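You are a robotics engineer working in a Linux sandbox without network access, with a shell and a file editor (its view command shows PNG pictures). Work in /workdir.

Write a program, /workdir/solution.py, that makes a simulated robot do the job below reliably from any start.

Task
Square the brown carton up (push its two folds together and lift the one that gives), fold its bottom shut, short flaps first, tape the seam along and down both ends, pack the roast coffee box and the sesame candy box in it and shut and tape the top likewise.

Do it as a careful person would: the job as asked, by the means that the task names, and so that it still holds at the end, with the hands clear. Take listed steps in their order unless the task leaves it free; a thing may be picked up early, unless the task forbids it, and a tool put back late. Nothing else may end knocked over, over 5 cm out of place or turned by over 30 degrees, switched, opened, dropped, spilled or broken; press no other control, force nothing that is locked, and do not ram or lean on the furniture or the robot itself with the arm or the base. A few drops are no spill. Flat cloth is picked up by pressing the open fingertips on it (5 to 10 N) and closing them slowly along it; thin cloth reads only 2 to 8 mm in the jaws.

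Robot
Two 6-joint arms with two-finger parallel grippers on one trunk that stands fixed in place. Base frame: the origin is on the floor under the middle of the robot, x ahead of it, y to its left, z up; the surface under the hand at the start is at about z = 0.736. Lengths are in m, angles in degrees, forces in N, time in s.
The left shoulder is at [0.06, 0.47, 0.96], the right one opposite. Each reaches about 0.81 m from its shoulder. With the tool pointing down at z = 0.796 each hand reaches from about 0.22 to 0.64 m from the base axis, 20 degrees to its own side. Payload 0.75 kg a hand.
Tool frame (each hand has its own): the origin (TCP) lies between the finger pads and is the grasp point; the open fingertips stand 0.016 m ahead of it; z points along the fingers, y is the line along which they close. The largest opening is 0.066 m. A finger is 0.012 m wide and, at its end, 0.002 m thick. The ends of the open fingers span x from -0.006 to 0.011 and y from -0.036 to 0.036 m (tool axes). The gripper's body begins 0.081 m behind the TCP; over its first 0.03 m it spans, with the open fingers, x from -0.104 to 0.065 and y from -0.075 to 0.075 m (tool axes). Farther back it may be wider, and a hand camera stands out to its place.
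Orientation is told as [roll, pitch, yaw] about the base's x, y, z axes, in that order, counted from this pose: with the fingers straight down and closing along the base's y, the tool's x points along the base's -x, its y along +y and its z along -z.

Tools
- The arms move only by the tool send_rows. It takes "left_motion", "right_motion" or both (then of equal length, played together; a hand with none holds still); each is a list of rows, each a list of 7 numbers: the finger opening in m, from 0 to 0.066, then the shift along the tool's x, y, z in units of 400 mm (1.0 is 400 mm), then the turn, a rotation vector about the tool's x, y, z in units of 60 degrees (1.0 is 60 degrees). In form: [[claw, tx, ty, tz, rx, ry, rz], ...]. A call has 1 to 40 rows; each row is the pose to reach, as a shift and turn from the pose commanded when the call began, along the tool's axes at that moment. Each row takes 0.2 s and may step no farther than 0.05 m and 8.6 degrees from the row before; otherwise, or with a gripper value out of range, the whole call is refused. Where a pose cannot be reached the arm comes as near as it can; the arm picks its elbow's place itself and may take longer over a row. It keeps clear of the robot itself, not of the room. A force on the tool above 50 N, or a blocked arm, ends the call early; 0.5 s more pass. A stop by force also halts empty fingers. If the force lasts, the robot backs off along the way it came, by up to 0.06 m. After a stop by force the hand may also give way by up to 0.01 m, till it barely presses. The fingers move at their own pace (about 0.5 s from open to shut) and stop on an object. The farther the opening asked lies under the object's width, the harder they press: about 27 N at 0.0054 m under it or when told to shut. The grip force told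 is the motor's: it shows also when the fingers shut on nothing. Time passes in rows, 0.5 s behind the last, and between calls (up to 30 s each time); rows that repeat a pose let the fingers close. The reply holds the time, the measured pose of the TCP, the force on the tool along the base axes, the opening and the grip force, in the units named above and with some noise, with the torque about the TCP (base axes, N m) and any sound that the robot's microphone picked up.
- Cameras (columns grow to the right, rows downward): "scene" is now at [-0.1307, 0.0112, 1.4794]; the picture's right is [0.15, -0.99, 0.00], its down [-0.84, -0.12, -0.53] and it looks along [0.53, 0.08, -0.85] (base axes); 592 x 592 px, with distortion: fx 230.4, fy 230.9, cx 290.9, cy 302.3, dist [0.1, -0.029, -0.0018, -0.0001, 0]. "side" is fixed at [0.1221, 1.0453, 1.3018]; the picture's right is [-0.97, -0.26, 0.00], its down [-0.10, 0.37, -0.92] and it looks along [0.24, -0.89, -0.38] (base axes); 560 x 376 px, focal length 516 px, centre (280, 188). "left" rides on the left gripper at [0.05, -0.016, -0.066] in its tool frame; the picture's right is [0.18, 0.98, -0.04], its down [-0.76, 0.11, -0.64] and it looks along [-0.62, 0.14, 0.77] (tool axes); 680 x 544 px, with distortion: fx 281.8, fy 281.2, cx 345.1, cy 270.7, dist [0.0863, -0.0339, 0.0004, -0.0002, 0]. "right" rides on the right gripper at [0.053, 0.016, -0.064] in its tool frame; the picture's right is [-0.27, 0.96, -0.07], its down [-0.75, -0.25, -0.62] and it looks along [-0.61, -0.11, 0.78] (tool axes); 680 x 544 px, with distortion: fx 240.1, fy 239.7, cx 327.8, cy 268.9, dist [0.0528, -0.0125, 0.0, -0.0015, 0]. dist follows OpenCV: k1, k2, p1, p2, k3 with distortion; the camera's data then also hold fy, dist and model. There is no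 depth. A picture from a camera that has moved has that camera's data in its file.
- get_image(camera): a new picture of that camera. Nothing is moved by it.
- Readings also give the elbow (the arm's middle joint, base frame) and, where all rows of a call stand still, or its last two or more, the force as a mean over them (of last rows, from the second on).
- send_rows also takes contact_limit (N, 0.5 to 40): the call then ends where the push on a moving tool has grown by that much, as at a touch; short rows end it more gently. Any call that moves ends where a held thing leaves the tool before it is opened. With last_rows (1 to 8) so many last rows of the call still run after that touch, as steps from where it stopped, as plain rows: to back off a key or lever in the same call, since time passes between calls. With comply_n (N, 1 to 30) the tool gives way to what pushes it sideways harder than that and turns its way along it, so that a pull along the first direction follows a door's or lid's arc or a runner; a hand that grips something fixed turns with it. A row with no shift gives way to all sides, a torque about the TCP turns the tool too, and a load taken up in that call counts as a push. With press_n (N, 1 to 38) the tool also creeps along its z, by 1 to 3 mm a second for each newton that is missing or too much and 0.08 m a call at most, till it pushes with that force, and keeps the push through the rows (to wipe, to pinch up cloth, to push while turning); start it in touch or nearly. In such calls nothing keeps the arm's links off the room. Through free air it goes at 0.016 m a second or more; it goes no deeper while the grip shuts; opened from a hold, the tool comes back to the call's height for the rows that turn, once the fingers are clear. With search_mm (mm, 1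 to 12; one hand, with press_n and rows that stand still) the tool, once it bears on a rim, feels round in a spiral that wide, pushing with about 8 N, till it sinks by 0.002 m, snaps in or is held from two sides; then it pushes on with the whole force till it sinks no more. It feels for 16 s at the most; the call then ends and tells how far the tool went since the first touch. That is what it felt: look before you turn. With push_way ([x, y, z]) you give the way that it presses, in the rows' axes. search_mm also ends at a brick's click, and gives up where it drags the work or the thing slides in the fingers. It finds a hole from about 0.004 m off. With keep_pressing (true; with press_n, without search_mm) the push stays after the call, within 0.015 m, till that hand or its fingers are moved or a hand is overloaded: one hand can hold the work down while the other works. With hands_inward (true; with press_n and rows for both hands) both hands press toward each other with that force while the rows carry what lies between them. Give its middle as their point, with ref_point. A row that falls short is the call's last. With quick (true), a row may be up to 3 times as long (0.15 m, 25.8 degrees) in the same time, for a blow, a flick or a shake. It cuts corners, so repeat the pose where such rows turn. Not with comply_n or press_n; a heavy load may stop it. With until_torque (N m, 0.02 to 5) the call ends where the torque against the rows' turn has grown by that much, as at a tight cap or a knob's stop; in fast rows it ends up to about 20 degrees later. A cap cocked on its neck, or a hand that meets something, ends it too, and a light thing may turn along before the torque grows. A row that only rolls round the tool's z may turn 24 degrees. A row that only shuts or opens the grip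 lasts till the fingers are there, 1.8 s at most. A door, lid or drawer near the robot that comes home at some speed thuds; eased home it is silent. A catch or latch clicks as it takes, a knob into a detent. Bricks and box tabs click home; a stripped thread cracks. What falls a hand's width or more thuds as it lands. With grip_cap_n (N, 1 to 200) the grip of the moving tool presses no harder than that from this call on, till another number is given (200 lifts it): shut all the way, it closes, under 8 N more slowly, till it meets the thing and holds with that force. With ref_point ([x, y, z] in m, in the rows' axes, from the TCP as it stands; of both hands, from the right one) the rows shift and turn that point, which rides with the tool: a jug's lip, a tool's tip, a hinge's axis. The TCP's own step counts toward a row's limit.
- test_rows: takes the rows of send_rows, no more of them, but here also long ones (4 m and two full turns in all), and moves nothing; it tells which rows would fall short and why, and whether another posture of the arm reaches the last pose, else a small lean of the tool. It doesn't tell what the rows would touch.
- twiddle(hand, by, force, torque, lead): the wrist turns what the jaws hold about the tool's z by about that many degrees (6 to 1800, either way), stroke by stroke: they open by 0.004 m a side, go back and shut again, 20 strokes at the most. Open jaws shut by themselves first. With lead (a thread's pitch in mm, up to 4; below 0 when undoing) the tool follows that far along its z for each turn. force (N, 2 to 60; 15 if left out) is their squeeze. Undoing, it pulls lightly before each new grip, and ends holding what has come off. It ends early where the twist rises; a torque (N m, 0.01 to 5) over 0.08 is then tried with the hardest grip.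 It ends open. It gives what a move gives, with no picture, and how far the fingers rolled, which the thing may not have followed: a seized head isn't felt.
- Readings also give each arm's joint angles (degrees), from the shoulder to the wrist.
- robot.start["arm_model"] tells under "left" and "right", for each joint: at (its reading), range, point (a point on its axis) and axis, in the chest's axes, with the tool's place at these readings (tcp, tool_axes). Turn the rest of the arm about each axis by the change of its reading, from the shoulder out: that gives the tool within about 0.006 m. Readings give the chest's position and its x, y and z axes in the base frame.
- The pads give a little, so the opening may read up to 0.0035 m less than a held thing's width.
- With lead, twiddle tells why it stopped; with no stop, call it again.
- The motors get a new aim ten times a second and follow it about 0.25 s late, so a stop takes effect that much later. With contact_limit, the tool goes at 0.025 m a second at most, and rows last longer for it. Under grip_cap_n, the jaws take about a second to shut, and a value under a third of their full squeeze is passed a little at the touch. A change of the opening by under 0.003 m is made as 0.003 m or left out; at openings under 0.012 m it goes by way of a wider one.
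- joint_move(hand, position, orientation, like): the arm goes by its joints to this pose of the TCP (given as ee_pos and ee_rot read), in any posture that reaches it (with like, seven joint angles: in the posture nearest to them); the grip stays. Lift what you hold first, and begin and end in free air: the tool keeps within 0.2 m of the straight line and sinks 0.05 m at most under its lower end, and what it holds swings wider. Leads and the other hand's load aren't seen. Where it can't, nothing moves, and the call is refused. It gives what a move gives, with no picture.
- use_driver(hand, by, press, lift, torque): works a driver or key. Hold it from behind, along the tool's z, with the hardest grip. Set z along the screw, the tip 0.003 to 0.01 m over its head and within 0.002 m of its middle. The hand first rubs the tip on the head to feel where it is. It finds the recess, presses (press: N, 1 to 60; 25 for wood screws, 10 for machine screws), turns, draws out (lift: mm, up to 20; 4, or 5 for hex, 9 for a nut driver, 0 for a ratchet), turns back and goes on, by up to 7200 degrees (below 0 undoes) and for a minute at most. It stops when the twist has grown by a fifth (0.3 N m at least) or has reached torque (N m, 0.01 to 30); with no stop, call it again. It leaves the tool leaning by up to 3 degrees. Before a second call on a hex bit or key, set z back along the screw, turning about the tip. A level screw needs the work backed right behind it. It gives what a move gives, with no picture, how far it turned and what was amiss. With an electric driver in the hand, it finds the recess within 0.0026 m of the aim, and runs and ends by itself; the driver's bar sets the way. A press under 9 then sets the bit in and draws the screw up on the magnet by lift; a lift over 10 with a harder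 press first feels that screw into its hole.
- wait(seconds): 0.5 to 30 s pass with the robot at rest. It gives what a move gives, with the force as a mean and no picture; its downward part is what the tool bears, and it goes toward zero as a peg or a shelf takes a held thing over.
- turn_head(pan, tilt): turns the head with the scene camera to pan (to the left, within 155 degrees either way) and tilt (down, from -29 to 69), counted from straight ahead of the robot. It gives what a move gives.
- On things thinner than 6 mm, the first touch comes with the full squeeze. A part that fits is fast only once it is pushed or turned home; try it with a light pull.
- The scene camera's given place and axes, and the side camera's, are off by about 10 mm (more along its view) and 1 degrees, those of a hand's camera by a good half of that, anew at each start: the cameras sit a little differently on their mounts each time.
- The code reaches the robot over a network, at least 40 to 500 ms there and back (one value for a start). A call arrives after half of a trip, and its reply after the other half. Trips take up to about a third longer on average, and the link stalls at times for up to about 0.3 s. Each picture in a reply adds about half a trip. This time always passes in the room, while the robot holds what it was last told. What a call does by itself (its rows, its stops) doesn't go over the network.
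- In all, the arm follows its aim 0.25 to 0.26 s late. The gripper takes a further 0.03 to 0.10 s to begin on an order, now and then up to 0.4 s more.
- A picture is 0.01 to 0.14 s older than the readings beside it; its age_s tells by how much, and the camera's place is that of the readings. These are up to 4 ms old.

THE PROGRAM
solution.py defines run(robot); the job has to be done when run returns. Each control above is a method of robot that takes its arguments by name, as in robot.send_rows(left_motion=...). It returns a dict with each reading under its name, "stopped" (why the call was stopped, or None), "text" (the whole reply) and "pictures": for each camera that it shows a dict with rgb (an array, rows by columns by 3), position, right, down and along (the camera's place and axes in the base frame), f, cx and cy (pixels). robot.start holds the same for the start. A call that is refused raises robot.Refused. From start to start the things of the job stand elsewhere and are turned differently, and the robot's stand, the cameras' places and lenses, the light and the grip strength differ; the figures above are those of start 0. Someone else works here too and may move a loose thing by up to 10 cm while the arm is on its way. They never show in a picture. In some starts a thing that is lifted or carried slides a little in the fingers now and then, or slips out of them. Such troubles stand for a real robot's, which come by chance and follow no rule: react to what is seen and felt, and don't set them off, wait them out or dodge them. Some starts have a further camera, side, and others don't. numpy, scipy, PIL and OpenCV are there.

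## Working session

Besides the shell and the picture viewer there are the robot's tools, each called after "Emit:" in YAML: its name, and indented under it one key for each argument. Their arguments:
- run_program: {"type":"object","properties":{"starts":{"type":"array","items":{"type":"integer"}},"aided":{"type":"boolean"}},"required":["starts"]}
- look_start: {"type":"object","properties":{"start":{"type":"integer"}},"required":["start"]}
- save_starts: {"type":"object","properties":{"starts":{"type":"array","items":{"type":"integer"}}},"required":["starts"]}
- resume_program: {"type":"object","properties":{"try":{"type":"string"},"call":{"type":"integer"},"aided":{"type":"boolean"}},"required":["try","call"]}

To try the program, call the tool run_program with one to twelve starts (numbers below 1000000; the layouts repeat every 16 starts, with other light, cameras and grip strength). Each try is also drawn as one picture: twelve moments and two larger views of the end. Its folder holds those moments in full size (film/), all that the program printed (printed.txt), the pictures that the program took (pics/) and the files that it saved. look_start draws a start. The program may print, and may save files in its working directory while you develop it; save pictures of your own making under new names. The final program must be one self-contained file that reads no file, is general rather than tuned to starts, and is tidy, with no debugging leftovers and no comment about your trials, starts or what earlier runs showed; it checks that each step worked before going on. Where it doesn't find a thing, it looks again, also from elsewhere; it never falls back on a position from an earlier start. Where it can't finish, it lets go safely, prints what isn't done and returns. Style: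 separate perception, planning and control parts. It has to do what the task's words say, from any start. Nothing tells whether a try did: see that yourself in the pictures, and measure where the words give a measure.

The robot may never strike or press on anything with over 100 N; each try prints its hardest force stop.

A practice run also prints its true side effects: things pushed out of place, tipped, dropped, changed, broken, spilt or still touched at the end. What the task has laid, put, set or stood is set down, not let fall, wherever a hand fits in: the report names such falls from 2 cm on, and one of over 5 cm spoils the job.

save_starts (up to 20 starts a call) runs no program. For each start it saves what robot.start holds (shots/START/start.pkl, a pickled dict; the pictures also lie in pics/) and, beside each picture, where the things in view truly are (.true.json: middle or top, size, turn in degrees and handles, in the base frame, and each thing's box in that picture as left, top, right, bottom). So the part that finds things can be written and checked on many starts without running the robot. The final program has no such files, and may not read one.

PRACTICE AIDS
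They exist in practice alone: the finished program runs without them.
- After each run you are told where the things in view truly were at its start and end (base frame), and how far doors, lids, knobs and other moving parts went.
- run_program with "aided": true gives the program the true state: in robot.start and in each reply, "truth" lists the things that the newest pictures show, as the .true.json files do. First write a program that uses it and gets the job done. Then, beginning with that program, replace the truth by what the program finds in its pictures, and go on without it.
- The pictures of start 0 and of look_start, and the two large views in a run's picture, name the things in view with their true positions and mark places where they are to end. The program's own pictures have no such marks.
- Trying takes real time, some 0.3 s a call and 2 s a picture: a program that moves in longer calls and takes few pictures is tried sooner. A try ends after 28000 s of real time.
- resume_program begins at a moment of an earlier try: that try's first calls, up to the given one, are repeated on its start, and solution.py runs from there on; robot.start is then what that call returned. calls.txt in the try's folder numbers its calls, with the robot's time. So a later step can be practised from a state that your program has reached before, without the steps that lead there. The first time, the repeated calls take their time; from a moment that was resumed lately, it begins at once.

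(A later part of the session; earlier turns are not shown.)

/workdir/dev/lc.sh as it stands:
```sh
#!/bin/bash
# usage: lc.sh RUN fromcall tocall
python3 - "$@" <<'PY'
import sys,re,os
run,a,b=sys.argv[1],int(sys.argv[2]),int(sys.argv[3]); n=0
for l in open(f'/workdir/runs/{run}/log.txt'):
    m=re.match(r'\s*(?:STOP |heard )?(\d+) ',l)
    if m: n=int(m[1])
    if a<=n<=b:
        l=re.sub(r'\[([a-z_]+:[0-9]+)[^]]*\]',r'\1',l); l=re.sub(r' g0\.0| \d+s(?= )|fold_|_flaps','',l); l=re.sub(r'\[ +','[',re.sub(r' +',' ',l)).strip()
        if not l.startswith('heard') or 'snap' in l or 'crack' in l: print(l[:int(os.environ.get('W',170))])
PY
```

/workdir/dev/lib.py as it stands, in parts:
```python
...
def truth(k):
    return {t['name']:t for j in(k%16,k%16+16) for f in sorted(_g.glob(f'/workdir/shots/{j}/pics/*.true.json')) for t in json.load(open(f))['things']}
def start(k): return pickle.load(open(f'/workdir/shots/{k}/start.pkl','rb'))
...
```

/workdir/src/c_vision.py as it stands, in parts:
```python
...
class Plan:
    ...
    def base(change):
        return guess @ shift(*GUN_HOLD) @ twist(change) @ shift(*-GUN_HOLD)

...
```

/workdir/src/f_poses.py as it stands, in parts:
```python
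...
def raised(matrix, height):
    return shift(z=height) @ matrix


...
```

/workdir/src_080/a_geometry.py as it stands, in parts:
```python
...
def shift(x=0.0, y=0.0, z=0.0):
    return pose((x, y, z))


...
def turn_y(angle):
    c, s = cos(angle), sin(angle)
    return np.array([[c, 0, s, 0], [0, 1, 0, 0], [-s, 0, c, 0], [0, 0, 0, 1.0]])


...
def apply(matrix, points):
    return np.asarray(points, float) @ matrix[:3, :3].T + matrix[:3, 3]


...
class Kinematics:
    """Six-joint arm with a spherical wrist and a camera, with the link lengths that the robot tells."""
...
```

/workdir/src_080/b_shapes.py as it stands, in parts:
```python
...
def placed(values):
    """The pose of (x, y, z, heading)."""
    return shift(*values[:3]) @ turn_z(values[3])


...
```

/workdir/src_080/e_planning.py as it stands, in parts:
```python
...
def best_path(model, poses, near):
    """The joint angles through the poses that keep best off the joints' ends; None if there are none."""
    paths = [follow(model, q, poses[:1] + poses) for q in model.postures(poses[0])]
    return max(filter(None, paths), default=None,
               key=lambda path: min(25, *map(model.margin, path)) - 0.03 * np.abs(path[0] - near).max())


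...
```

```bash
cd /workdir && cat dev/lib.py | head -60; cat dev/ed.py; sed -n 1,147p src/b_shapes.py | grep -n -i -E "gun|ROLLER" ; cat runs/082_start12/log.txt | grep -v -E "^  " | tail -40 | cut -c1-220
```

```text
"""loads src/* into one namespace, with true file names in tracebacks"""
import glob as _g,pickle,json,sys,time
for _f in sorted(_g.glob('/workdir/src/[a-z]_*.py')): exec(compile(open(_f).read(),_f,'exec'))
np.set_printoptions(precision=3,suppress=True,linewidth=200)
def truth(k):
    return {t['name']:t for j in(k%16,k%16+16) for f in sorted(_g.glob(f'/workdir/shots/{j}/pics/*.true.json')) for t in json.load(open(f))['things']}
def start(k): return pickle.load(open(f'/workdir/shots/{k}/start.pkl','rb'))
def draw(view,shapes,zoom=3,pad=25,box=None):
    im=cv2.resize((view.rgb[...,::-1]*170).clip(0,255).astype(np.uint8),None,fx=zoom,fy=zoom,interpolation=cv2.INTER_CUBIC); A=[]
    for solids in shapes:
        m,n=view.outline(solids); P=view.project(marked_points(solids,m)); A.append(P); e=view.edges(solids,2.5)
        for p in P: cv2.circle(im,tuple(((p+.5)*zoom).astype(int).tolist()),1,(255,0,0),-1)
        for p in e.pixels: cv2.circle(im,tuple(((p+.5)*zoom).astype(int).tolist()),1,(0,255,0),-1)
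    A=np.vstack(A+[np.zeros((0,2))])
    if box is None and not len(A): return im
    x0,y0,x1,y1=(np.array(box if box is not None else np.r_[A.min(0)-pad,A.max(0)+pad]).clip(0)*zoom).astype(int); return im[y0:y1,x0:x1]
def sheet(T,cols,w,h,out='/tmp/m.png',names=None):
    R=[]
    for i,t in enumerate(T):
        s=min(w/t.shape[1],h/t.shape[0]); t=cv2.resize(t,(max(1,int(t.shape[1]*s)),max(1,int(t.shape[0]*s))),interpolation=cv2.INTER_AREA); t=np.pad(t,((0,h-t.shape[0]),(0,w-t.shape[1]),(0,0)))
        if names: cv2.putText(t,str(names[i]),(3,14),0,.5,(0,0,255))
        R.append(t)
    while len(R)%cols: R.append(R[0]*0)
    cv2.imwrite(out,np.vstack([np.hstack(R[i:i+cols]) for i in range(0,len(R),cols)]))
_fit=fit; LAST=[]
def fit(*a,**k):
    r=_fit(*a,**k); LAST.append(r); return r
def old(run,name):
    p=pickle.load(open(f'/workdir/runs/{run:03d}_start1/shot_{name}.pkl','rb')); v=View(p,told_camera(p)); v.hide(np.zeros((0,4))); v.truth={t['name']:t for t in p['truth']}; return v

def dev_steps(J): return [(n,(lambda s=s:J.attempt(*s))) for n,s in zip('cal places room1 room open stand square fold tape turn splay coffee candy fold2 tape2 park'.split(),J.steps().values())]
def recs(r):
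    f=open(f'/workdir/runs/{r}/rec.pkl','rb')
    while True:
        try: yield pickle.load(f)
        except EOFError: return
def state(r): return pickle.load(open(f'/workdir/runs/{r}.pkl','rb'))[0]
import glob
def sub(a,b,n=1):
    fs=[f for f in sorted(glob.glob('/workdir/src/[a-z]_*.py')) if a in open(f).read()]; c=sum(open(f).read().count(a) for f in fs)
    assert c and (n==0 or c==n),(c,a)
    for f in fs: s=open(f).read(); open(f,'w').write(s.replace(a,b))
def func(name,text):
    """replace a whole def/class by name"""
    import re
    hits=[]
    for f in sorted(glob.glob('/workdir/src/[a-z]_*.py')):
        L=open(f).read().split('\n')
        hits+=[(f,i) for i,l in enumerate(L) if re.match(r'\s*(def|class) '+name+r'\b',l) and len(l)-len(l.lstrip())<=4]
    assert len(hits)==1,(name,hits)
    f,i=hits[0]; L=open(f).read().split('\n'); ind=len(L[i])-len(L[i].lstrip()); j=i+1
    while j<len(L) and (not L[j].strip() or len(L[j])-len(L[j].lstrip())>ind): j+=1
    if text:
        while not L[j-1].strip(): j-=1
    open(f,'w').write('\n'.join(L[:i]+(text.strip('\n').split('\n') if text else [])+L[j:]))
16:ROLLER, ROLLER_RADIUS = np.array([0.1405, -0.0515, 0.0315]), 0.0122
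19:GUN_HOLD, GUN_MIDDLE, GUN_WEIGHT = np.array([-0.044, -0.017, 0.022]), np.array([0.005, 0, 0.027]), 4.1
121:def gun_shape(base):
122:    """The coloured parts of the tape gun, which lies on its side: handle, hub, roll, roller and the tape between."""
125:    roll, roller = cylinder(ROLL, ROLL_RADIUS, TAPE_WIDTH), cylinder(ROLLER, ROLLER_RADIUS, TAPE_WIDTH, 12)
127:    return [apply(base, part) for part in (handle, hub, roll, roller, np.r_[roller[[7, 19]], roll[[1, 25]]])]
130:def gun_bulk(base):
== turn
407 see_carton [push_over_to_left:654<turn_over:670] [ 0.401 -0.065  0.866] h-24.9 tilt0 c86 [90 90 90 90] err [4 0 1][ 8 -2  1][ 6 -1  0][ 5 -2  0] | bbf=90 btf=2 bw=93 fbf=90 ftf=2 lbf=90 ltf=0 lw=87 rbf=90 rtf=-0 rw=8
412 see_carton [push_over_to_left:660<turn_over:670] [ 0.423 -0.02   0.866] h-14.0 tilt0 c86 [90 90 90 90] err [ 4 -1  1][ 8 -2  1][ 6 -1  0][ 6 -2  0] | bbf=90 btf=2 bw=93 fbf=90 ftf=1 lbf=90 ltf=0 lw=87 rbf=90 rtf=-0 r
416 see_carton [turn_over:674] [ 0.423 -0.02   0.866] h-14.1 tilt0 c86 [90 90 90 90] err [ 4 -1  1][ 8 -2  1][ 6 -3  0][ 6 -1  0] | bbf=90 btf=2 bw=93 fbf=90 ftf=1 lbf=90 ltf=0 lw=87 rbf=90 rtf=-0 rw=87 sup [0.98] 0.1s
425 see_carton [turn_over:683] [ 0.396 -0.018  0.791] h-26.5 tilt0 c91 [2 2 2 3] err [ 4  1 -1][ 8 -1 -1][ 6  1 -1][ 5 -2 -1] | bbf=90 btf=2 bw=93 fbf=90 ftf=1 lbf=90 ltf=0 lw=87 rbf=90 rtf=-0 rw=87 sup [0.96] 0.2s
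done turn: call 426 t=720
== splay
432 see_carton [take_flaps:390<splay:433] [ 0.397 -0.018  0.791] h-26.0 tilt0 c92 [3 3 2 1] err [ 6  0 -1][ 6  0 -1][ 6  0 -1][ 6 -1 -1] | bbf=90 btf=2 bw=93 fbf=90 ftf=1 lbf=90 ltf=0 lw=87 rbf=90 rtf=-0 rw=87 sup [0.82]
443 see_carton [splay:441] [0.383 0.059 0.791] h-25.3 tilt0 c91 [  0   1 -46 -11] err [ 3  1 -1][ 9 -1 -1][ 6  0 -1][ 6 -1 -1] | bbf=90 btf=-13 bw=93 fbf=90 ftf=-48 lbf=90 ltf=0 lw=87 rbf=90 rtf=-0 rw=87 sup [0.99] 0.2s
done splay: call 444 t=766
== coffee
450 see_box [pack:688] roast  [0.624 0.328 0.739] -13 err [ 9 -4 -2] -0.3 size [-5 -3 -4] sup [0.17, 0.17, 0.9, 0.86] 0.3s
454 see_box [take_box:202<pack:691] roast  [0.616 0.334 0.739] 167 err [1 2 0] -0.0 size [1 1 0] sup [0.82, 0.79] 0.3s
462 see_carton [pack:700] [0.383 0.059 0.791] h-25.3 tilt0 c90 [ -3   1 -46 -11] err [ 2  2 -1][ 9 -1 -1][ 6 -1 -1][ 6  1 -1] | bbf=90 btf=-13 bw=93 fbf=90 ftf=-48 lbf=90 ltf=0 lw=87 rbf=90 rtf=-0 rw=87 sup [0.95] 0.2s
476 roast coffee box [0.0, 0.04]
done coffee: call 477 t=819
== candy
479 see_box [pack:688] sesame [0.36  0.345 0.739] 157 err [11  0 -1] -1.3 size [-2 -2 -2] sup [1.0, 1.0] 0.1s
483 see_box [take_box:202<pack:691] sesame [0.359 0.343 0.739] 157 err [11 -3  0] -0.7 size [2 2 1] sup [0.73, 0.68] 0.4s
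491 see_carton [pack:700] [0.384 0.062 0.791] h-24.8 tilt0 c90 [ -4   1 -47 -11] err [ 3  1 -1][ 9 -2 -1][ 6 -1 -1][ 6  1 -1] | bbf=90 btf=-13 bw=93 fbf=90 ftf=-48 lbf=90 ltf=0 lw=87 rbf=90 rtf=-0 rw=87 sup [0.96] 0.2s
505 sesame candy box [0.05, 0.05]
done candy: call 506 t=864
== fold2
512 see_carton [take_flaps:390<splay:433<fold:500] [0.387 0.067 0.791] h-22.7 tilt0 c90 [ -3   1 -46  -9] err [ 3  3 -1][ 9  1 -1][ 6  2 -1][ 6  1 -1] | bbf=90 btf=-13 bw=93 fbf=90 ftf=-48 lbf=90 ltf=0 lw=87 rbf=90 rtf=-
520 see_carton [splay:441<fold:500] [ 0.382 -0.059  0.791] h-24.8 tilt0 c91 [ -5   2 -46 -11] err [ 2  1 -1][ 7  0 -1][ 5  1 -1][ 5 -1 -1] | bbf=90 btf=-13 bw=93 fbf=90 ftf=-48 lbf=90 ltf=0 lw=87 rbf=90 rtf=-0 rw=87 sup 
524 see_carton [take_flaps:390<fold_short_flaps:446<fold:501] [ 0.382 -0.059  0.791] h-24.2 tilt0 c92 [ -8   3 -46 -11] err [ 4  1 -1][ 5  1 -1][ 6  1 -1][ 5  0 -1] | bbf=90 btf=-13 bw=93 fbf=90 ftf=-48 lbf=90 ltf=0 lw=8
558 see_carton [take_flaps:390<fold_long_flaps:471<fold:502] [ 0.389 -0.067  0.791] h-23.6 tilt0 c91 [ 96  96 -43 -12] err [ 2 -2 -1][ 5 -2 -1][ 4 -1 -1][ 3 -2 -1] | bbf=90 btf=-13 bw=93 fbf=90 ftf=-48 lbf=90 ltf=94 lw=8
573 see_carton [fold_long_flaps:483<fold:502] [ 0.392 -0.068  0.791] h-23.8 tilt0 c92 [ 90  90 -44  88] err [ 4 -1 -1][ 4  1 -1][ 5  0 -1][ 4 -1 -1] | bbf=90 btf=90 bw=93 fbf=90 ftf=-48 lbf=90 ltf=90 lw=87 rbf=90 rtf=90 
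592 see_carton [fold_long_flaps:497<fold:502] [ 0.393 -0.067  0.791] h-23.9 tilt0 c92 [90 90 90 90] err [ 4  0 -1][ 5  1 -1][ 6  0 -1][ 5 -1 -1] | bbf=90 btf=90 bw=93 fbf=90 ftf=90 lbf=90 ltf=90 lw=87 rbf=90 rtf=90 rw=87
done fold2: call 593 t=994
== tape2
595 see_gun [take_gun:544<tape:637] [ 0.469 -0.606  0.739] -26 err [-3  3  0] handle [-2  3  0] sup [0.9] 0.3s
599 see_gun [grip_gun:512<take_gun:545<tape:637] [ 0.47  -0.61   0.739] -25 err [-2 -1  0] handle [-2 -1  0] sup [0.82] 0.4s
608 see_held_gun [take_gun:552<tape:637] in hand [1 0 1] [ 0.6 -1.6 -0.4] err [ 3  4 -1] handle [ 4  4 -1] sup [0.78] 0.2s
643 Trying again, because the right hand cannot reach [ 0.42 -0.61  0.76]
651 see_carton [hold_seam:629<tape:636] [ 0.393 -0.068  0.791] h-23.8 tilt0 c92 [90 90 90 90] err [ 4  0 -1] |  sup [0.97] 0.1s
658 see_gun [take_gun:544<tape:637] FAILED (the tape gun is not to be seen) guess  sup [0.2, 0.21] 0.7s
658 Trying again, because the tape gun is not to be seen
665 see_gun [take_gun:544<tape:637] FAILED (the tape gun is not to be seen) guess  sup [0.29, 0.29] 0.7s
FAIL tape2 Failure('the tape gun is not to be seen') 665 [748, 637, 544, 93, 75]
```

```bash
cd /workdir && grep -E "see_gun|see_held" runs/082_start12/log.txt | cut -c1-200; cd dev; python3 - <<'EOF'
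from lib import *
for k in range(16):
    t=truth(k); g=t['red tape gun']; s=start(k); zt=t['roast coffee box']['foot_top_z'][0]
    m=Kinematics('right',s); base=placed((*g['centre'][:2],zt,g['yaw']))
    lack = DECK_EDGE + 0.018 - apply(base, GUN_HOLD - 0.177 * X)[0]
    if lack>0: base=shift(lack+.015)@base
    out=[]
    for grip in (GUN_GRIP, shift(*GUN_HOLD) @ turn_y(-8) @ shift(*-GUN_HOLD) @ GUN_GRIP):
        p=best_path(m,[raised(base@grip,.1),base@grip],PARKED)
        out.append((p[0].round(0),p[-1].round(0),round(min(map(m.margin,p)))) if p else None)
    print(k,np.round(g['centre'][:2],2),round(g['yaw']),round(lack,3),*out)
EOF
```

```text
311 see_gun [take_gun:544<tape:637] [ 0.473 -0.603  0.739] -32 err [-2  3  0] handle [-2  4  0] sup [0.89] 0.3s
315 see_gun [grip_gun:512<take_gun:545<tape:637] [ 0.473 -0.608  0.739] -31 err [-2 -2  0] handle [-3 -2  0] sup [0.83] 0.4s
324 see_held_gun [take_gun:552<tape:637] in hand [-1 -4  9] [1.1 7.1 4.3] err [ 5  4 -6] handle [17 13 -7] sup [0.55] 0.2s
348 see_gun [take_gun:544<tape:637] [ 0.467 -0.604  0.739] -27 err [-2  2  0] handle [-2  4  0] sup [0.88] 0.4s
352 see_gun [grip_gun:512<take_gun:545<tape:637] [ 0.467 -0.608  0.739] -26 err [-2 -1  0] handle [-2 -1  0] sup [0.82] 0.5s
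361 see_held_gun [take_gun:552<tape:637] in hand [0 0 1] [ 0.8 -1.7 -0.3] err [ 4  4 -2] handle [4 3 0] sup [0.75] 0.2s
595 see_gun [take_gun:544<tape:637] [ 0.469 -0.606  0.739] -26 err [-3  3  0] handle [-2  3  0] sup [0.9] 0.3s
599 see_gun [grip_gun:512<take_gun:545<tape:637] [ 0.47  -0.61   0.739] -25 err [-2 -1  0] handle [-2 -1  0] sup [0.82] 0.4s
608 see_held_gun [take_gun:552<tape:637] in hand [1 0 1] [ 0.6 -1.6 -0.4] err [ 3  4 -1] handle [ 4  4 -1] sup [0.78] 0.2s
658 see_gun [take_gun:544<tape:637] FAILED (the tape gun is not to be seen) guess  sup [0.2, 0.21] 0.7s
665 see_gun [take_gun:544<tape:637] FAILED (the tape gun is not to be seen) guess  sup [0.29, 0.29] 0.7s
0 [ 0.42 -0.53] -29 -0.017 (array([   3.,   -4.,  153., -106.,   22.,  -48.]), array([   3.,   25.,  153., -147.,   40.,   -2.]), 24) (array([   6.,   -1.,  157., -125.,   33.,  -26.]), array([   6.,   31.,  154., -147.,   55.,    4.]), 21)
1 [ 0.49 -0.41] 14 -0.08 (array([  1.,   4., 139., 118.,  10.,  51.]), array([  1.,  26., 140., 161.,  28.,   7.]), 14) (array([ -0.,   6., 144., 149.,  22.,  20.]), array([ -0.,  30., 143., 164.,  43.,   3.]), 11)
2 [ 0.51 -0.48] 14 -0.104 (array([-13.,  11., 133.,  98.,  18.,  61.]), array([-13.,  30., 133., 139.,  28.,  17.]), 36) (array([-15.,  12., 137., 125.,  26.,  33.]), array([-15.,  34., 135., 146.,  40.,   8.]), 29)Traceback (most recent call last):
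  File "<stdin>", line 3, in <module>
KeyError: 'red tape gun'
```

```bash
cd /workdir && grep -E "see_gun|see_held" runs/081_start12/log.txt runs/080_start12/log.txt 2>/dev/null| cut -c1-200; W=170 dev/lc.sh 082_start12 311 346; cd dev; python3 - <<'EOF'
from lib import *
for k in range(16):
    t=truth(k); g=t.get('red tape gun'); s=start(k); zt=t['roast coffee box']['foot_top_z'][0]
    if not g: print(k,'none'); continue
    m=Kinematics('right',s); base=placed((*g['centre'][:2],zt,g['yaw']))
    lack = DECK_EDGE + 0.018 - apply(base, GUN_HOLD - 0.177 * X)[0]
    if lack>0: base=shift(lack+.015)@base
    out=[]
    for grip in (GUN_GRIP, shift(*GUN_HOLD) @ turn_y(-8) @ shift(*-GUN_HOLD) @ GUN_GRIP):
        p=best_path(m,[raised(base@grip,.1),base@grip],PARKED)
        out.append(f"{p[0].round(0).astype(int)} {p[-1].round(0).astype(int)} {round(min(map(m.margin,p)))}" if p else None)
    print(k,np.round(g['centre'][:2],2),round(g['yaw']),round(lack,3),*out)
EOF
```

```text
runs/081_start12/log.txt:64 see_gun [free_gun:511<choose_places:173] [ 0.472 -0.603  0.739] -32 err [-3  2  0] handle [-3  4  0] sup [0.92] 0.4s
311 see_gun take_gun:544 [0.473 -0.603 0.739] -32 err [-2 3 0] handle [-2 4 0] sup [0.89] 0.3s
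312 swing:121 r [425 -594 860] lag[1 0 1] F[0 -1 1] g65.9
315 see_gun grip_gun:512 [0.473 -0.608 0.739] -31 err [-2 -2 0] handle [-3 -2 0] sup [0.83] 0.4s
316 grip_gun:514 r [424 -598 814] lag[2 -1 2] F[0 2 2] g49.9
317 grip_gun:515 r [420 -595 769] lag[-1 0 0] F[1 -1 2] g49.9
318 grip_gun:515 r [429 -599 761] lag[-2 0 0] F[-2 1 4] g49.9
319 grip_gun:516 r [429 -602 761] lag[-3 3 0] F[-3 0 2] g21.8
320 take_gun:548 r [426 -600 821] lag[0 1 0] F[3 0 -8] g21.8 nose[431 -528 -87]
321 swing:121 r [509 -243 1122] lag[-1 -3 -1] F[-5 -1 -7] g21.8 nose[139 -126 21]
324 see_held_gun take_gun:552 in hand [-1 -4 9] [1.1 7.1 4.3] err [5 4 -6] handle [17 13 -7] sup [0.55] 0.2s
325 lay_strip:584 r [527 -210 1076] lag[-1 0 6] F[0 1 -2] g21.8 nose[144 -82 -26]
326 lay_strip:584 r [556 -135 1061] lag[0 0 -2] F[-7 -4 -5] g21.8 nose[140 0 -41]
327 roll:579 r [541 -131 1059] lag[2 1 0] F[8 4 -2] g21.8 nose[124 -3 -43]
328 roll:579 r [535 -122 1059] lag[9 -7 1] F[10 2 -4] g21.8 nose[110 3 -43]
329 roll:579 r [519 -115 1087] lag[7 -6 5] F[10 1 -4] g21.8 nose[112 2 -17]
330 roll:579 r [515 -109 1108] lag[7 -11 -8] F[5 1 -3] g21.8 nose[107 9 4]
331 roll:579 r [513 -107 1109] lag[9 -12 -6] F[4 -1 -7] g21.8 nose[105 10 5]
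332 roll:579 r [513 -107 1111] lag[9 -12 -5] F[3 -2 -6] g21.8 nose[103 10 7]
333 roll:579 r [505 -99 1116] lag[17 -21 -7] F[0 1 -5] g21.8 nose[90 14 13]
334 roll:579 r [494 -98 1117] lag[16 -15 -8] F[6 3 1] g21.8 nose[80 11 13]
335 roll:579 r [486 -96 1117] lag[12 -12 0] F[7 3 2] g21.8 nose[73 7 13]
336 roll:579 r [465 -92 1117] lag[4 -3 -1] F[5 3 4] g21.8 nose[54 2 13]
337 roll:579 r [431 -74 1117] lag[2 -3 -1] F[4 1 8] g21.8 nose[17 3 13]
337 Trying again, because the tape did not take
338 clear_hand:729 r [430 -72 1122] lag[1 -3 -5] F[0 0 -8] g21.8 nose[15 6 18]
339 clear_hand:731 r [431 -72 1149] lag[0 -2 -2] F[0 1 -8] g21.8 nose[16 6 45]
340 swing:121 r [421 -601 817] lag[2 -1 3] F[1 0 -3] g21.8 nose[429 -526 -101]
341 return_gun:567 r [421 -602 784] lag[2 0 0] F[-3 2 1] g21.8 nose[429 -528 -132]
342 return_gun:567 r [425 -604 771] lag[-2 1 -1] F[-4 2 1] g21.8 nose[433 -529 -144]
343 release_gun:524 r [426 -603 770] lag[-2 1 0] F[1 0 1] g21.8
344 release_gun:525 r [425 -604 770] lag[-2 2 0] F[0 0 1] g49.9
345 release_gun:526 r [424 -603 851] lag[-1 0 -1] F[0 0 -2] g49.9
346 swing:121 r [375 -548 1122] lag[0 2 -2] F[-1 -1 -2] g49.9
0 [ 0.42 -0.53] -29 -0.017 [   3   -4  153 -106   22  -48] [   3   25  153 -147   40   -2] 24 [   6   -1  157 -125   33  -26] [   6   31  154 -147   55    4] 21
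1 [ 0.49 -0.41] 14 -0.08 [  1   4 139 118  10  51] [  1  26 140 161  28   7] 14 [  0   6 144 149  22  20] [  0  30 143 164  43   3] 11
2 [ 0.51 -0.48] 14 -0.104 [-13  11 133  98  18  61] [-13  30 133 139  28  17] 36 [-15  12 137 125  26  33] [-15  34 135 146  40   8] 29
3 none
4 [ 0.46 -0.45] -39 -0.08 [ 26   7 135 -69  40 -59] [ 26  27 136 -95  37 -26] 42 [ 30  10 138 -81  46 -44] [  30   31  136 -101   46  -16] 39
5 [ 0.41 -0.43] -5 0.006 [  10   -6  151 -124   12  -44] [  10   22  152 -163   36   -3] 12 [  12   -3  156 -149   25  -18] [  12   28  154 -164   53    1] 11
6 [ 0.52 -0.53] -2 -0.099 [-15  11 133 121  10  49] [-15  30 133 160  26   9] 15 [-16  12 138 150  22  19] [-16  34 136 163  40   4] 12
7 [ 0.48 -0.6 ] -38 -0.099 [ -7   6 136 -91  20 -64] [  -7   27  137 -135   29  -17] 40 [  -5    8  141 -117   28  -37] [  -5   31  139 -141   42   -8] 34
8 [ 0.36 -0.55] 5 0.062 [-29   2 147 103  23  49] [-29  27 146 141  37   6] 30 [-32   5 151 122  33  28] [-32  32 148 143  50   0] 27
9 none
10 none
11 [ 0.51 -0.51] -25 -0.107 [  3  10 135 -98  19 -60] [   3   30  134 -138   29  -16] 37 [   5   11  139 -123   27  -33] [   5   33  137 -144   42   -8] 31
12 none
13 [ 0.44 -0.44] 41 -0.091 [-20   6 135  69  39  62] [-20  26 136  96  36  28] 42 [-24   8 137  82  44  47] [-24  29 137 103  45  18] 40
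14 [ 0.43 -0.59] -2 -0.013 [-34   2 145 101  21  53] [-34  26 145 141  35   9] 32 [-37   4 149 122  31  30] [-37  31 147 144  48   2] 29
15 [ 0.51 -0.43] 60 -0.215 [-18  23 109  55  54  66] [-18  37 109  65  46  49] 33 [-21  25 110  64  57  56] [-21  40 109  73  52  40] 30
```

```bash
cd /workdir && sed -n 1,407p src/c_vision.py
```

```text
# ----------------------------------------------------------------------------
# Perception: pictures, and fitting shapes to the warm-coloured things in them
# ----------------------------------------------------------------------------

def sample(image, pixels, outside=0.0):
    return map_coordinates(image, [pixels[..., 1], pixels[..., 0]], order=1, cval=outside, output=np.float32)


class View:
    """An undistorted picture, with its colours balanced so that the bench is (1, 1, 1)."""

    def __init__(self, picture, camera, white=None):
        self.camera = camera
        self.focal = np.array([picture["f"], picture.get("fy", picture["f"])])
        self.centre = np.array([picture["cx"], picture["cy"]])
        lens = np.eye(3)
        lens[:2] = np.c_[np.diag(self.focal), self.centre]
        raw = cv2.undistort(np.asarray(picture["rgb"], np.float32), lens, np.array(picture.get("dist", np.zeros(5)), float))
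        self.white = self.bench_colour(raw, white)
        self.rgb = raw / self.white.astype(np.float32)
        self.tint = self.rgb[..., 0] - self.rgb[..., 2]
        red, green, blue = cv2.split(cv2.GaussianBlur(self.rgb, (0, 0), 0.8) + 0.02)
        self.warmth = np.log(red / blue)
        self.hue = (red - green) / np.maximum(red - blue, 0.02)
        self.warm = (red - blue > 0.19) & (self.warmth > 0.22)
        self.hidden = ((red < 0.38) & ~self.warm).astype(np.uint8)

    def bench_colour(self, raw, white):
        """The bench is the least warm of the large bright areas; a known cast helps to pick it out."""
        x, y = np.mgrid[0.3:0.7:0.01, -0.55:0.4:0.01]
        pixels = self.project(np.c_[x.ravel(), y.ravel(), np.full(x.size, BENCH_HEIGHT)])
        colours = np.stack([sample(raw[..., c], pixels) for c in range(3)], axis=1)
        colours = colours[colours.min(axis=1) > 30]
        if white is not None:
            colours = colours[np.ptp(np.log(colours / white), axis=1) < 0.12]
        if len(colours) < 20:
            return np.full(3, 170.0) if white is None else white
        colours = colours[colours.sum(axis=1) > 0.65 * np.percentile(colours.sum(axis=1), 85)]
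        warmth = colours[:, 0] / colours[:, 2]
        return np.median(colours[warmth <= 1.12 * np.percentile(warmth, 15)], axis=0)

    def project(self, points, camera=None):
        local = apply(inverse(self.camera if camera is None else camera), points)
        return local[..., :2] / np.maximum(local[..., 2:], 0.01) * self.focal + self.centre

    def hull(self, solid):
        return cv2.convexHull(np.round(self.project(solid).clip(-3000, 3000) * 8).astype(np.int32))

    def silhouette(self, solids, grow=0):
        mask = np.zeros(self.tint.shape, np.uint8)
        for solid in solids:
            if apply(inverse(self.camera), solid)[:, 2].min() > 0.01:
                cv2.fillConvexPoly(mask, self.hull(solid), 1, shift=3)
        return cv2.dilate(mask, np.ones((2 * grow + 1,) * 2, np.uint8)) if grow else mask

    def hide(self, spheres):
        """Marks where the robot's arms and its deck may stand in front of things."""
        behind_deck = self.camera[0, 3] < DECK_EDGE
        mask = self.silhouette([cuboid((0.1, -0.6, DECK_TOP), (DECK_EDGE + 0.03, 0.6, DECK_TOP))] * int(behind_deck))
        local = apply(inverse(self.camera), spheres[:, :3])
        for centre, point, radius in zip(self.project(spheres[:, :3]), local, spheres[:, 3]):
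            if point[2] > 0.15:
                cv2.circle(mask, (int(centre[0]), int(centre[1])), int(radius * self.focal[0] / point[2] + 1), 1, -1)
        self.hidden |= mask & ~self.warm

    def without(self, solids):
        """This view with other things taken for mere obstacles to it."""
        other, mask = copy(self), self.silhouette(solids, 1)
        other.hidden, other.warm = self.hidden | mask, self.warm & (mask == 0)
        return other

    def reds(self):
        """This view with nothing but red taken for warm."""
        other, redness = copy(self), self.rgb[..., 0] - 1.7 * self.rgb[..., 1]
        other.tint, other.warm = 1.5 * redness.clip(min=-0.04), redness > 0.1
        other.hidden = self.hidden & (self.rgb[..., 0] < 0.01)
        return other

    def creams(self):
        """This view with cream, which may be so bright that it looks white, taken for warm; from close by, fully so."""
        close = self.camera[2, 3] - BENCH_HEIGHT < 0.6
        other, glare = copy(self), 1.5 * (cv2.GaussianBlur(self.rgb[..., 1], (0, 0), 0.8) - 1.17).clip(min=0)
        other.tint = 2 * (self.warmth + glare).clip(-0.05, 0.22) if close else self.tint + glare
        other.warm = (self.warmth + glare > 0.16) & (other.tint > 0.19) & (self.hidden == 0)
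        return other

    def votes(self, wanted):
        """+1 where a thing may be, -1 where it cannot, 0 where the view is blocked."""
        return np.where(wanted, 1.0, self.hidden - 1.0).astype(np.float32)

    def cover(self, votes, solids):
        """The votes that a shape collects."""
        mask = self.silhouette(solids)
        x, y, w, h = cv2.boundingRect(mask)
        return float((votes[y:y + h, x:x + w] * mask[y:y + h, x:x + w]).sum())

    def outline(self, solids):
        """Points on the silhouette, as (vertex, vertex, share between them), and their outward normals."""
        first, second, share, normals, count = [], [], [], [], 0
        corners = [self.project(solid) for solid in solids]
        spacing = np.clip(np.ptp(np.vstack(corners), axis=0).max() / 45, 2, 8)
        for pixels in corners:
            ring = cv2.convexHull(pixels.astype(np.float32), returnPoints=False)[:, 0]
            for i, j in zip(ring, np.roll(ring, -1)):
                edge = pixels[j] - pixels[i]
                n = int(min(norm(edge), 1500) / spacing + 0.4)
                first += [count + i] * n
                second += [count + j] * n
                share += [(k + 0.5) / n for k in range(n)]
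                normals += [unit((edge[1], -edge[0]))] * n
            count += len(pixels)
        marks, normals = np.c_[first, second, share], np.reshape(normals, (-1, 2))
        outside = self.project(marked_points(solids, marks)) + 2.5 * normals
        free = sample(self.silhouette(solids), outside, outside=1.0) < 0.1
        return marks[free], normals[free]

    def edges(self, solids, reach):
        """Looks across the silhouette for the step from warm to grey; also tells how much of it is in view."""
        marks, normals = self.outline(solids)
        pixels = self.project(marked_points(solids, marks))
        steps = np.arange(-reach - 3, reach + 3.1, 0.5)
        line = pixels[:, None] + steps[:, None] * normals[:, None]
        sideways = (normals[:, ::-1] * (1, -1))[:, None]
        profile = sum(sample(self.tint, line + side * sideways) for side in (-1, 0, 1)) / 3
        fall = -gaussian_filter1d(profile, 1.6, axis=1, order=1, mode="nearest")
        possible = (np.roll(profile, -5, axis=1) < 0.15 + 0.3 * profile) & (np.abs(steps) <= reach)
        best = np.argmax(fall * possible * np.exp(-0.7 * (steps / reach) ** 2), axis=1)
        rows = np.arange(len(best))
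        before, peak, after = (fall[rows, np.clip(best + k, 0, len(steps) - 1)] for k in (-1, 0, 1))
        offset = steps[best] + 0.25 * ((after - before) / np.maximum(2 * peak - before - after, 1e-6)).clip(-2, 2)
        found = pixels + offset[:, None] * normals
        in_view = sample(self.hidden, pixels + 2.5 * normals, outside=1.0) < 0.3
        good = possible[rows, best] & (peak > 0.014) & (np.abs(offset) < reach)
        for out in (2.0, 3.5):
            good &= sample(self.hidden, found + out * normals, outside=1.0) < 0.3
        return Edges(marks[good], normals[good], found[good], int((in_view | good).sum()))


def marked_points(solids, marks):
    vertices = np.vstack(solids)
    share = marks[:, 2:]
    return vertices[marks[:, 0].astype(int)] * (1 - share) + vertices[marks[:, 1].astype(int)] * share


@dataclass
class Edges:
    marks: np.ndarray
    normals: np.ndarray
    pixels: np.ndarray
    in_view: int

    def misfit(self, view, solids, camera=None):
        return ((view.project(marked_points(solids, self.marks), camera) - self.pixels) * self.normals).sum(axis=1)


@dataclass
class Fit:
    values: np.ndarray
    support: float
    points: int

    @property
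    def good(self):
        return self.support > 0.5 and self.points >= 12


def soften(misfit, scale):
    """Residuals whose squares grow only slowly for outliers."""
    return np.sign(misfit) * np.sqrt(np.log1p((misfit / scale) ** 2))


def settle(views, shape, guess, steps, wanted=lambda view: view.warm):
    """Coarse search for the values with which a shape covers most of the wanted colour."""
    votes = [view.votes(wanted(view)) for view in views]

    def score(values):
        solids = shape(values)
        return sum(view.cover(its_votes, solids) for view, its_votes in zip(views, votes))

    values, steps = np.array(guess, float), np.array(steps, float)
    best, random = score(values), np.random.default_rng(0)
    for scale in (1, 0.5, 0.25, 0.12):
        moves = np.r_[np.diag(steps)[steps > 0], 0.7 * steps * random.normal(size=(4, len(steps)))] * scale
        for _ in range(4):
            before = best
            for move in np.r_[moves, -moves]:
                best, values = max((best, values), (score(values + move), values + move), key=lambda pair: pair[0])
            if best == before:
                break
    return values


def fit(views, shape, guess, spread, reach=6.0, settled=False):
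    """Fits a shape's silhouette to the edges in the first view, then in all; values with no spread stay fixed."""
    guess, spread = np.array(guess, float), np.array(spread, float)
    basis = np.diag(spread)[spread > 0]
    state = np.zeros(len(basis))
    rounds = [[reach], [0.7 * reach], [3.0], [2.0]]
    if len(views) > 1:
        rounds = [[reach] + [30.0] * (len(views) - 1)] if settled else rounds
        rounds += [[2.0] + [span] * (len(views) - 1) for span in (22.0, 12.0, 7.0, 4.0, 3.0)]
    for spans in rounds:
        edges = [view.edges(shape(guess + state @ basis), span) for view, span in zip(views, spans)]

        def misfits(state):
            solids = shape(guess + state @ basis)
            return np.concatenate([edge.misfit(view, solids) / span for view, edge, span in zip(views, edges, spans)])

        state = least_squares(lambda s: np.r_[soften(misfits(s), 1 / 3), s], state, max_nfev=12).x
    near = int((np.abs(misfits(state)) < 0.65).sum())
    return Fit(guess + state @ basis, near / max(sum(edge.in_view for edge in edges), 1), near)


class Plan:
    """A view of the bench from straight above."""

    CELL = 0.005
    GRID = np.mgrid[0.1:0.9:CELL, -0.85:0.7:CELL]

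    def __init__(self, view, height):
        self.pixels = view.project(np.dstack([*self.GRID, np.full(self.GRID[0].shape, height)]))

    def of(self, image):
        return sample(image.astype(np.float32), self.pixels)

    @classmethod
    def at(cls, image, points):
        cells = (np.asarray(points)[..., :2] - cls.GRID[:, 0, 0]) / cls.CELL
        return sample(image, np.atleast_2d(cells[..., ::-1]))

    def match(self, layers, headings, within=True):
        """The (x, y, heading) at which templates, given as functions of local x and y, score best."""
        dx, dy = np.mgrid[-50:51, -50:51] * self.CELL
        images = [(self.of(image), template) for image, template in layers]
        best = (-np.inf, None)
        for angle in headings:
            x, y = dx * cos(angle) + dy * sin(angle), dy * cos(angle) - dx * sin(angle)
            score = sum(cv2.filter2D(image, -1, template(x, y).astype(np.float32), borderType=cv2.BORDER_CONSTANT)
                        for image, template in images)
            score = np.where((self.GRID[0] < 0.74) & within, score, -np.inf)
            cell = np.unravel_index(np.argmax(score), score.shape)
            if score[cell] > best[0]:
                best = (score[cell], (self.GRID[0][cell], self.GRID[1][cell], angle))
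        return best[1]


def framed_rectangle(length, width, rim):
    """A template that wants its inside filled and its rim empty."""
    def template(x, y):
        out = np.maximum(np.abs(x) - length / 2, np.abs(y) - width / 2)
        return np.where(out < 0, 1.0, np.where(out < rim, -0.5, 0.0))
    return template


def card_pixels(view):
    return view.warm & (view.warmth < 1.15) & (view.hue > 0.3) & (view.hue < 0.7)


def slot_darkness(view, base):
    """How clearly the slots between short and long flaps show where this reading puts them."""
    x, y = np.meshgrid(WIDTH - LENGTH / 2 + np.arange(-0.016, 0.0161, 0.001), np.r_[-0.115:-0.06:0.004, 0.06:0.115:0.004])
    pixels = view.project(apply(base, np.dstack([x, y, flat_top(x)])))
    red = sample(view.rgb[..., 0], pixels)
    rows = (sample(view.warm.astype(np.uint8), pixels)[:, [0, -1]] > 0.5).all(axis=1)
    return (np.median(red, axis=1) - red.min(axis=1))[rows].mean() if rows.sum() > 5 else 0.0


def find_flat_carton(views, bench, height_spread=0.0, last=None):
    """The base of the flat carton, or None. Its slots, or its last known pose, tell which end is which."""
    scene, template = views[0], framed_rectangle(LENGTH + WIDTH, 2 * HALF_TUBE, 0.03)
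    x, y, angle = Plan(scene, bench + 0.01).match([(scene.votes(card_pixels(scene)), template)], range(-180, 0, 4))
    readings = [fit(views, lambda values: flat_shape(placed(values)), (x - WIDTH / 2 * cos(a), y - WIDTH / 2 * sin(a), bench, a),
                    (0.02, 0.02, height_spread, 5)) for a in (angle, angle + 180)]
    if last is None:
        best = max(readings, key=lambda reading: slot_darkness(scene, placed(reading.values)))
    else:
        best = max(readings, key=lambda reading: cos(reading.values[3] - heading(last)))
    return placed(best.values) if best.good else None


def find_carton(views, guess, spread, bench=None):
    """The opened carton near a guess, or None; with the bench's height given, it rests on it."""
    def carton(change):
        return guess.changed(change) if bench is None else guess.changed(change).resting(bench)

    def shape(change):
        return carton(change).shape()

    spread = np.array(spread, float)
    start = np.zeros(len(spread))
    results = [fit(views, shape, start, spread)]
    if results[0].support < 0.75:
        results.append(fit(views, shape, settle(views[:1], shape, start, spread), spread))
    if max(result.support for result in results) < 0.65:
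        votes, steps = views[0].votes(views[0].warm), np.linspace(-0.12, 0.12, 9)
        start = max((np.r_[x, y, 0, 0, 0, turn, np.zeros(5)] for x, y, turn in product(steps, steps, range(-40, 41, 20))),
                    key=lambda change: views[0].cover(votes, shape(change)))
        results.append(fit(views, shape, settle(views[:1], shape, start, spread), spread))
    best = max(results, key=lambda result: result.support)
    return carton(best.values) if best.good else None


def find_gun(views, bench):
    """The base of the tape gun lying on the bench, or None."""
    scene = views[0]
    vivid = scene.warm & (scene.warmth > 1.1)
    red, orange = vivid & (scene.hue > 0.68), vivid & (scene.hue < 0.62)

    def radius(x, y):
        return np.hypot(x - ROLL[0], y - ROLL[1])

    def handle(x, y):
        return (np.abs(x + 0.088) < 0.065) & (np.abs(y + 0.0175) < 0.012)

    def shape(values):
        return gun_shape(placed(values))

    layers = [(scene.votes(red), lambda x, y: (radius(x, y) < 0.033) | handle(x, y)),
              (scene.votes(orange), lambda x, y: np.abs(radius(x, y) - 0.048) < 0.007)]
    x, y, angle = Plan(scene, bench + 0.05).match(layers, range(-180, 180, 8))
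    result = fit(views, shape, settle([scene], shape, (x, y, bench, angle), (0.01, 0.01, 0, 5)), (0.02, 0.02, 0, 5), 4)
    return placed(result.values) if result.good else None


def find_held_gun(view, guess):
    """The base of the gun in the hand, where it may have slid and swung between the fingers, or None."""
    def base(change):
        return guess @ shift(*GUN_HOLD) @ twist(change) @ shift(*-GUN_HOLD)

    def shape(change):
        return gun_shape(base(change))[:2]

    views = [view.reds()]
    start = settle(views, shape, np.zeros(6), (0.006, 0.002, 0.004, 0, 5, 2))
    result = fit(views, shape, start, (0.008, 0.003, 0.005, 1.5, 6, 2), 16)
    return base(result.values) if result.good else None


def taped_share(view, points):
    """The share of these points, as far as they show the carton, at which it bears tape."""
    pixels = view.project(points)
    warmth = sample(view.warmth, pixels)[sample(view.warm.astype(np.uint8), pixels) > 0.9]
    return (warmth > 1.0).mean() if len(warmth) else 0.0


def box_colour(view, name):
    """How strongly each pixel shows the box's own colour: yellow for the candy, red for the coffee."""
    excess = view.tint * (2 * view.hue - 1)
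    return np.clip((-excess if "candy" in name else excess) / 0.2, 0, 1) * (view.warm & (view.warmth > 0.5))


def find_box(views, room, name):
    """A box lying on the bench on one of its long faces, or None."""
    bench, size, colour = room.bench, np.array(BOX_SIZES[name]), box_colour(views[0], name)
    views = [view.creams() for view in views]
    template = framed_rectangle(size[0] + 0.02, size[1] + 0.03, 0.04)
    on_bench = (room.inside > 0) | (Plan.GRID[0] < 0.35)
    x, y, angle = Plan(views[0], bench + size[2] / 2).match([(colour - 0.1, template)], range(0, 180, 15), on_bench)
    results = []
    for order, odds in (([0, 1, 2], 1.0), ([0, 2, 1], 0.8)):
        guess = Box(name, placed((x, y, bench, angle)), size[order])

        def shape(change):
            return guess.changed(change).shape()

        start = settle(views, shape, np.zeros(10), (0.01, 0.01, 0, 0, 0, 15, 0, 0, 0, 0))
        result = fit(views, shape, start, (0.02, 0.02, 0, 0, 0, 10, 0.025, 0.001, 0.0005, 0.0005), 4, settled=True)
        covered = views[0].silhouette(shape(result.values))
        plausible = result.good and (colour * covered).sum() > 0.15 * (covered & ~views[0].hidden).sum()
        results.append((result.support * odds * plausible, guess.changed(result.values) if plausible else None))
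    return max(results, key=lambda result: result[0])[1]


def box_share(view, carton, name):
    """The share of the carton's inside that shows a box's own colour."""
    inside = view.silhouette([apply(carton.middle, cuboid((-0.1, -0.06, -0.02), (0.1, 0.06, 0)))]) & ~view.hidden
    return (box_colour(view, name) * inside > 0.5).sum() / max(inside.sum(), 1)


def disc(radius):
    cells = 2 * int(radius / Plan.CELL) + 1
    return cv2.getStructuringElement(cv2.MORPH_ELLIPSE, (cells, cells))


def distance_from(mask):
    """Each place's distance from a part of the plan, negative within it."""
    outside, inside = (cv2.distanceTransform(part.astype(np.uint8), cv2.DIST_L2, 5) for part in (~mask, mask))
    return (outside - inside) * Plan.CELL


def survey_bench(view, bench, things):
    """Two plans: how far each place is inside the bench's edge, and how far from things foreign to the job."""
    plan = Plan(view, bench)
    shade = np.log(cv2.GaussianBlur(view.rgb, (0, 0), 1.2) + 0.02)
    contrast = cv2.morphologyEx(shade, cv2.MORPH_GRADIENT, np.ones((3, 3), np.uint8)).max(axis=2)
    plain = (np.ptp(shade, axis=2) < 0.14) & (shade[..., 1] > -0.55) & (contrast < 0.06) & (view.hidden == 0)
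    bare = plan.of(plain) > 0.5
    known = cv2.dilate(plan.of(view.silhouette(things)), disc(0.025)) > 0.5
    areas = cv2.connectedComponents(cv2.morphologyEx((bare | known).astype(np.uint8), cv2.MORPH_OPEN, disc(0.03)))[1]
    free = areas == np.argmax(np.bincount(areas[known & (areas > 0)], minlength=1))
    top = np.zeros(free.shape, np.uint8)
    cv2.fillConvexPoly(top, cv2.convexHull(cv2.findNonZero((free & ~known).astype(np.uint8))), 1)
    foreign = cv2.erode(top, disc(0.015)) & ~free & (plan.of(view.hidden) < 0.5)
    foreign = cv2.morphologyEx(foreign, cv2.MORPH_OPEN, disc(0.02)) > 0
    return distance_from(top == 0), distance_from(foreign)
```

View /workdir/runs/082_start12/v324_held_gun.png

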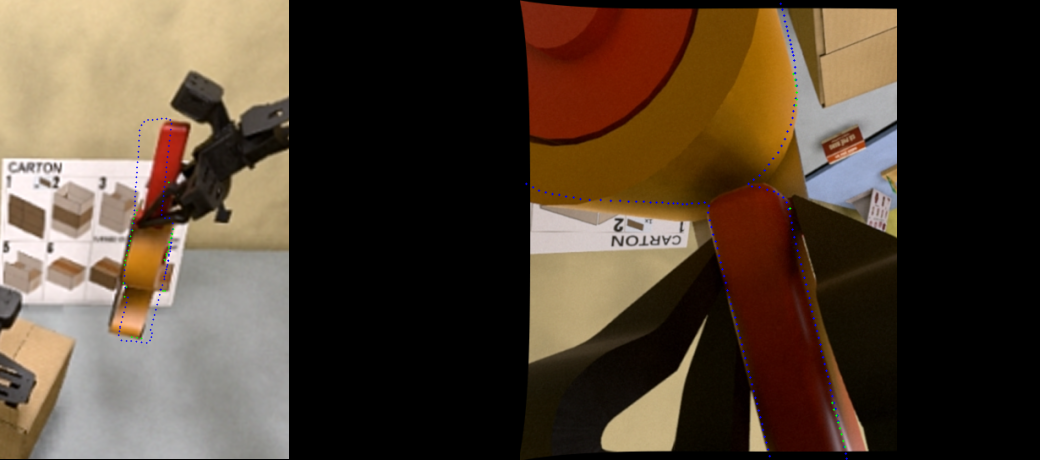

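```bash
cd /workdir/dev && cat regun.py; ls /workdir/runs/*/v*_held_gun.pkl | wc -l; grep -h "see_held_gun" /workdir/runs/0[78]*/log.txt | cut -d' ' -f4- | cut -c1-120; df -h /workdir | tail -1
```

```text
from harness import *
import glob
T=[]
for f in sorted(sum((glob.glob('/workdir/runs/%s*/v*_held_gun.pkl'%a) for a in sys.argv[1:]),[])):
    d=pickle.load(open(f,'rb')); G['A']=d['A']; G['truth']=d['truth']; LAST.clear()
    V=[fat(s).without(d['things']) for s in d['views']]
    g=d['tools'][1]@inverse(shift(*GUN_HOLD) @ turn_y(-8) @ shift(*-GUN_HOLD) @ GUN_GRIP)
    r=find_held_gun(fat(d["views"][1]),g); t=d['truth'].get('red tape gun'); ok=r is not None
    if not ok: r=g@shift(*GUN_HOLD)@twist(LAST[-1].values)@shift(*-GUN_HOLD)
    print(f[14:-13],ok,t and (mm(apply(r,(0,0,.029))-mine(t['centre'])),mm(apply(r,(-.094,-.017,.029))-mine(t['handles'][0]))),[x.values for x in LAST],apply(inverse(V[1].camera),gun_shape(r)[0])[:,2].min(),[round(x.support,2) for x in LAST])
    T+=[draw(v.reds() if i else v,[gun_shape(r)[:2 if i else 9]],4 if i==0 else 1,30) for i,v in enumerate(V)]
sheet(T,4,400,330)
21
in hand [ 0  1 -1] [ 1.5 -2.6 -1. ] err [1 3 1] handle [1 1 1] sup [0.71] 0.2s
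FAILED (the tape gun does not sit in the hand) guess  sup [0.4] 0.3s
in hand [-2 -4 10] [-1.7  2.1  1.3] err [ 6  5 -5] handle [10  9 -6] sup [0.61] 0.2s
in hand [-1 -4 10] [-2.7  1.6  0.9] err [ 6  6 -4] handle [ 9  8 -4] sup [0.71] 0.2s
in hand [3 0 6] [-0.4 -0.8  1. ] err [ 2  2 -1] handle [1 2 0] sup [0.81] 0.2s
in hand [-2 -1  2] [-0.4 -0.2 -0.3] err [ 2  3 -2] handle [ 2  3 -1] sup [0.82] 0.2s
in hand [-1 -1  2] [-0.3 -1.8  0.2] err [ 2  3 -2] handle [ 2  3 -1] sup [0.75] 0.2s
in hand [-4 -1  6] [-0.6  3.1  0.5] err [ 3  2 -4] handle [ 8  6 -3] sup [0.79] 0.2s
in hand [-1 -2  7] [-0.1  3.4  2.1] err [ 3  2 -3] handle [ 8  7 -3] sup [0.79] 0.2s
in hand [-4 -2  2] [-0.1 -6.3  0.4] err [ 5  3 -4] handle [ 5  5 -3] sup [0.83] 0.2s
in hand [-2 -2  8] [-0.7  2.9  0.9] err [ 4  1 -4] handle [ 8  5 -3] sup [0.78] 0.2s
in hand [-2 -1  8] [-0.8  2.7  0.9] err [ 3  2 -4] handle [ 7  5 -3] sup [0.84] 0.2s
in hand [-1 -4  9] [1.1 7.1 4.3] err [ 5  4 -6] handle [17 13 -7] sup [0.55] 0.2s
in hand [0 0 1] [ 0.8 -1.7 -0.3] err [ 4  4 -2] handle [4 3 0] sup [0.75] 0.2s
in hand [1 0 1] [ 0.6 -1.6 -0.4] err [ 3  4 -1] handle [ 4  4 -1] sup [0.78] 0.2s
/dev/vda        252G  6.0G   76G   8% /
```

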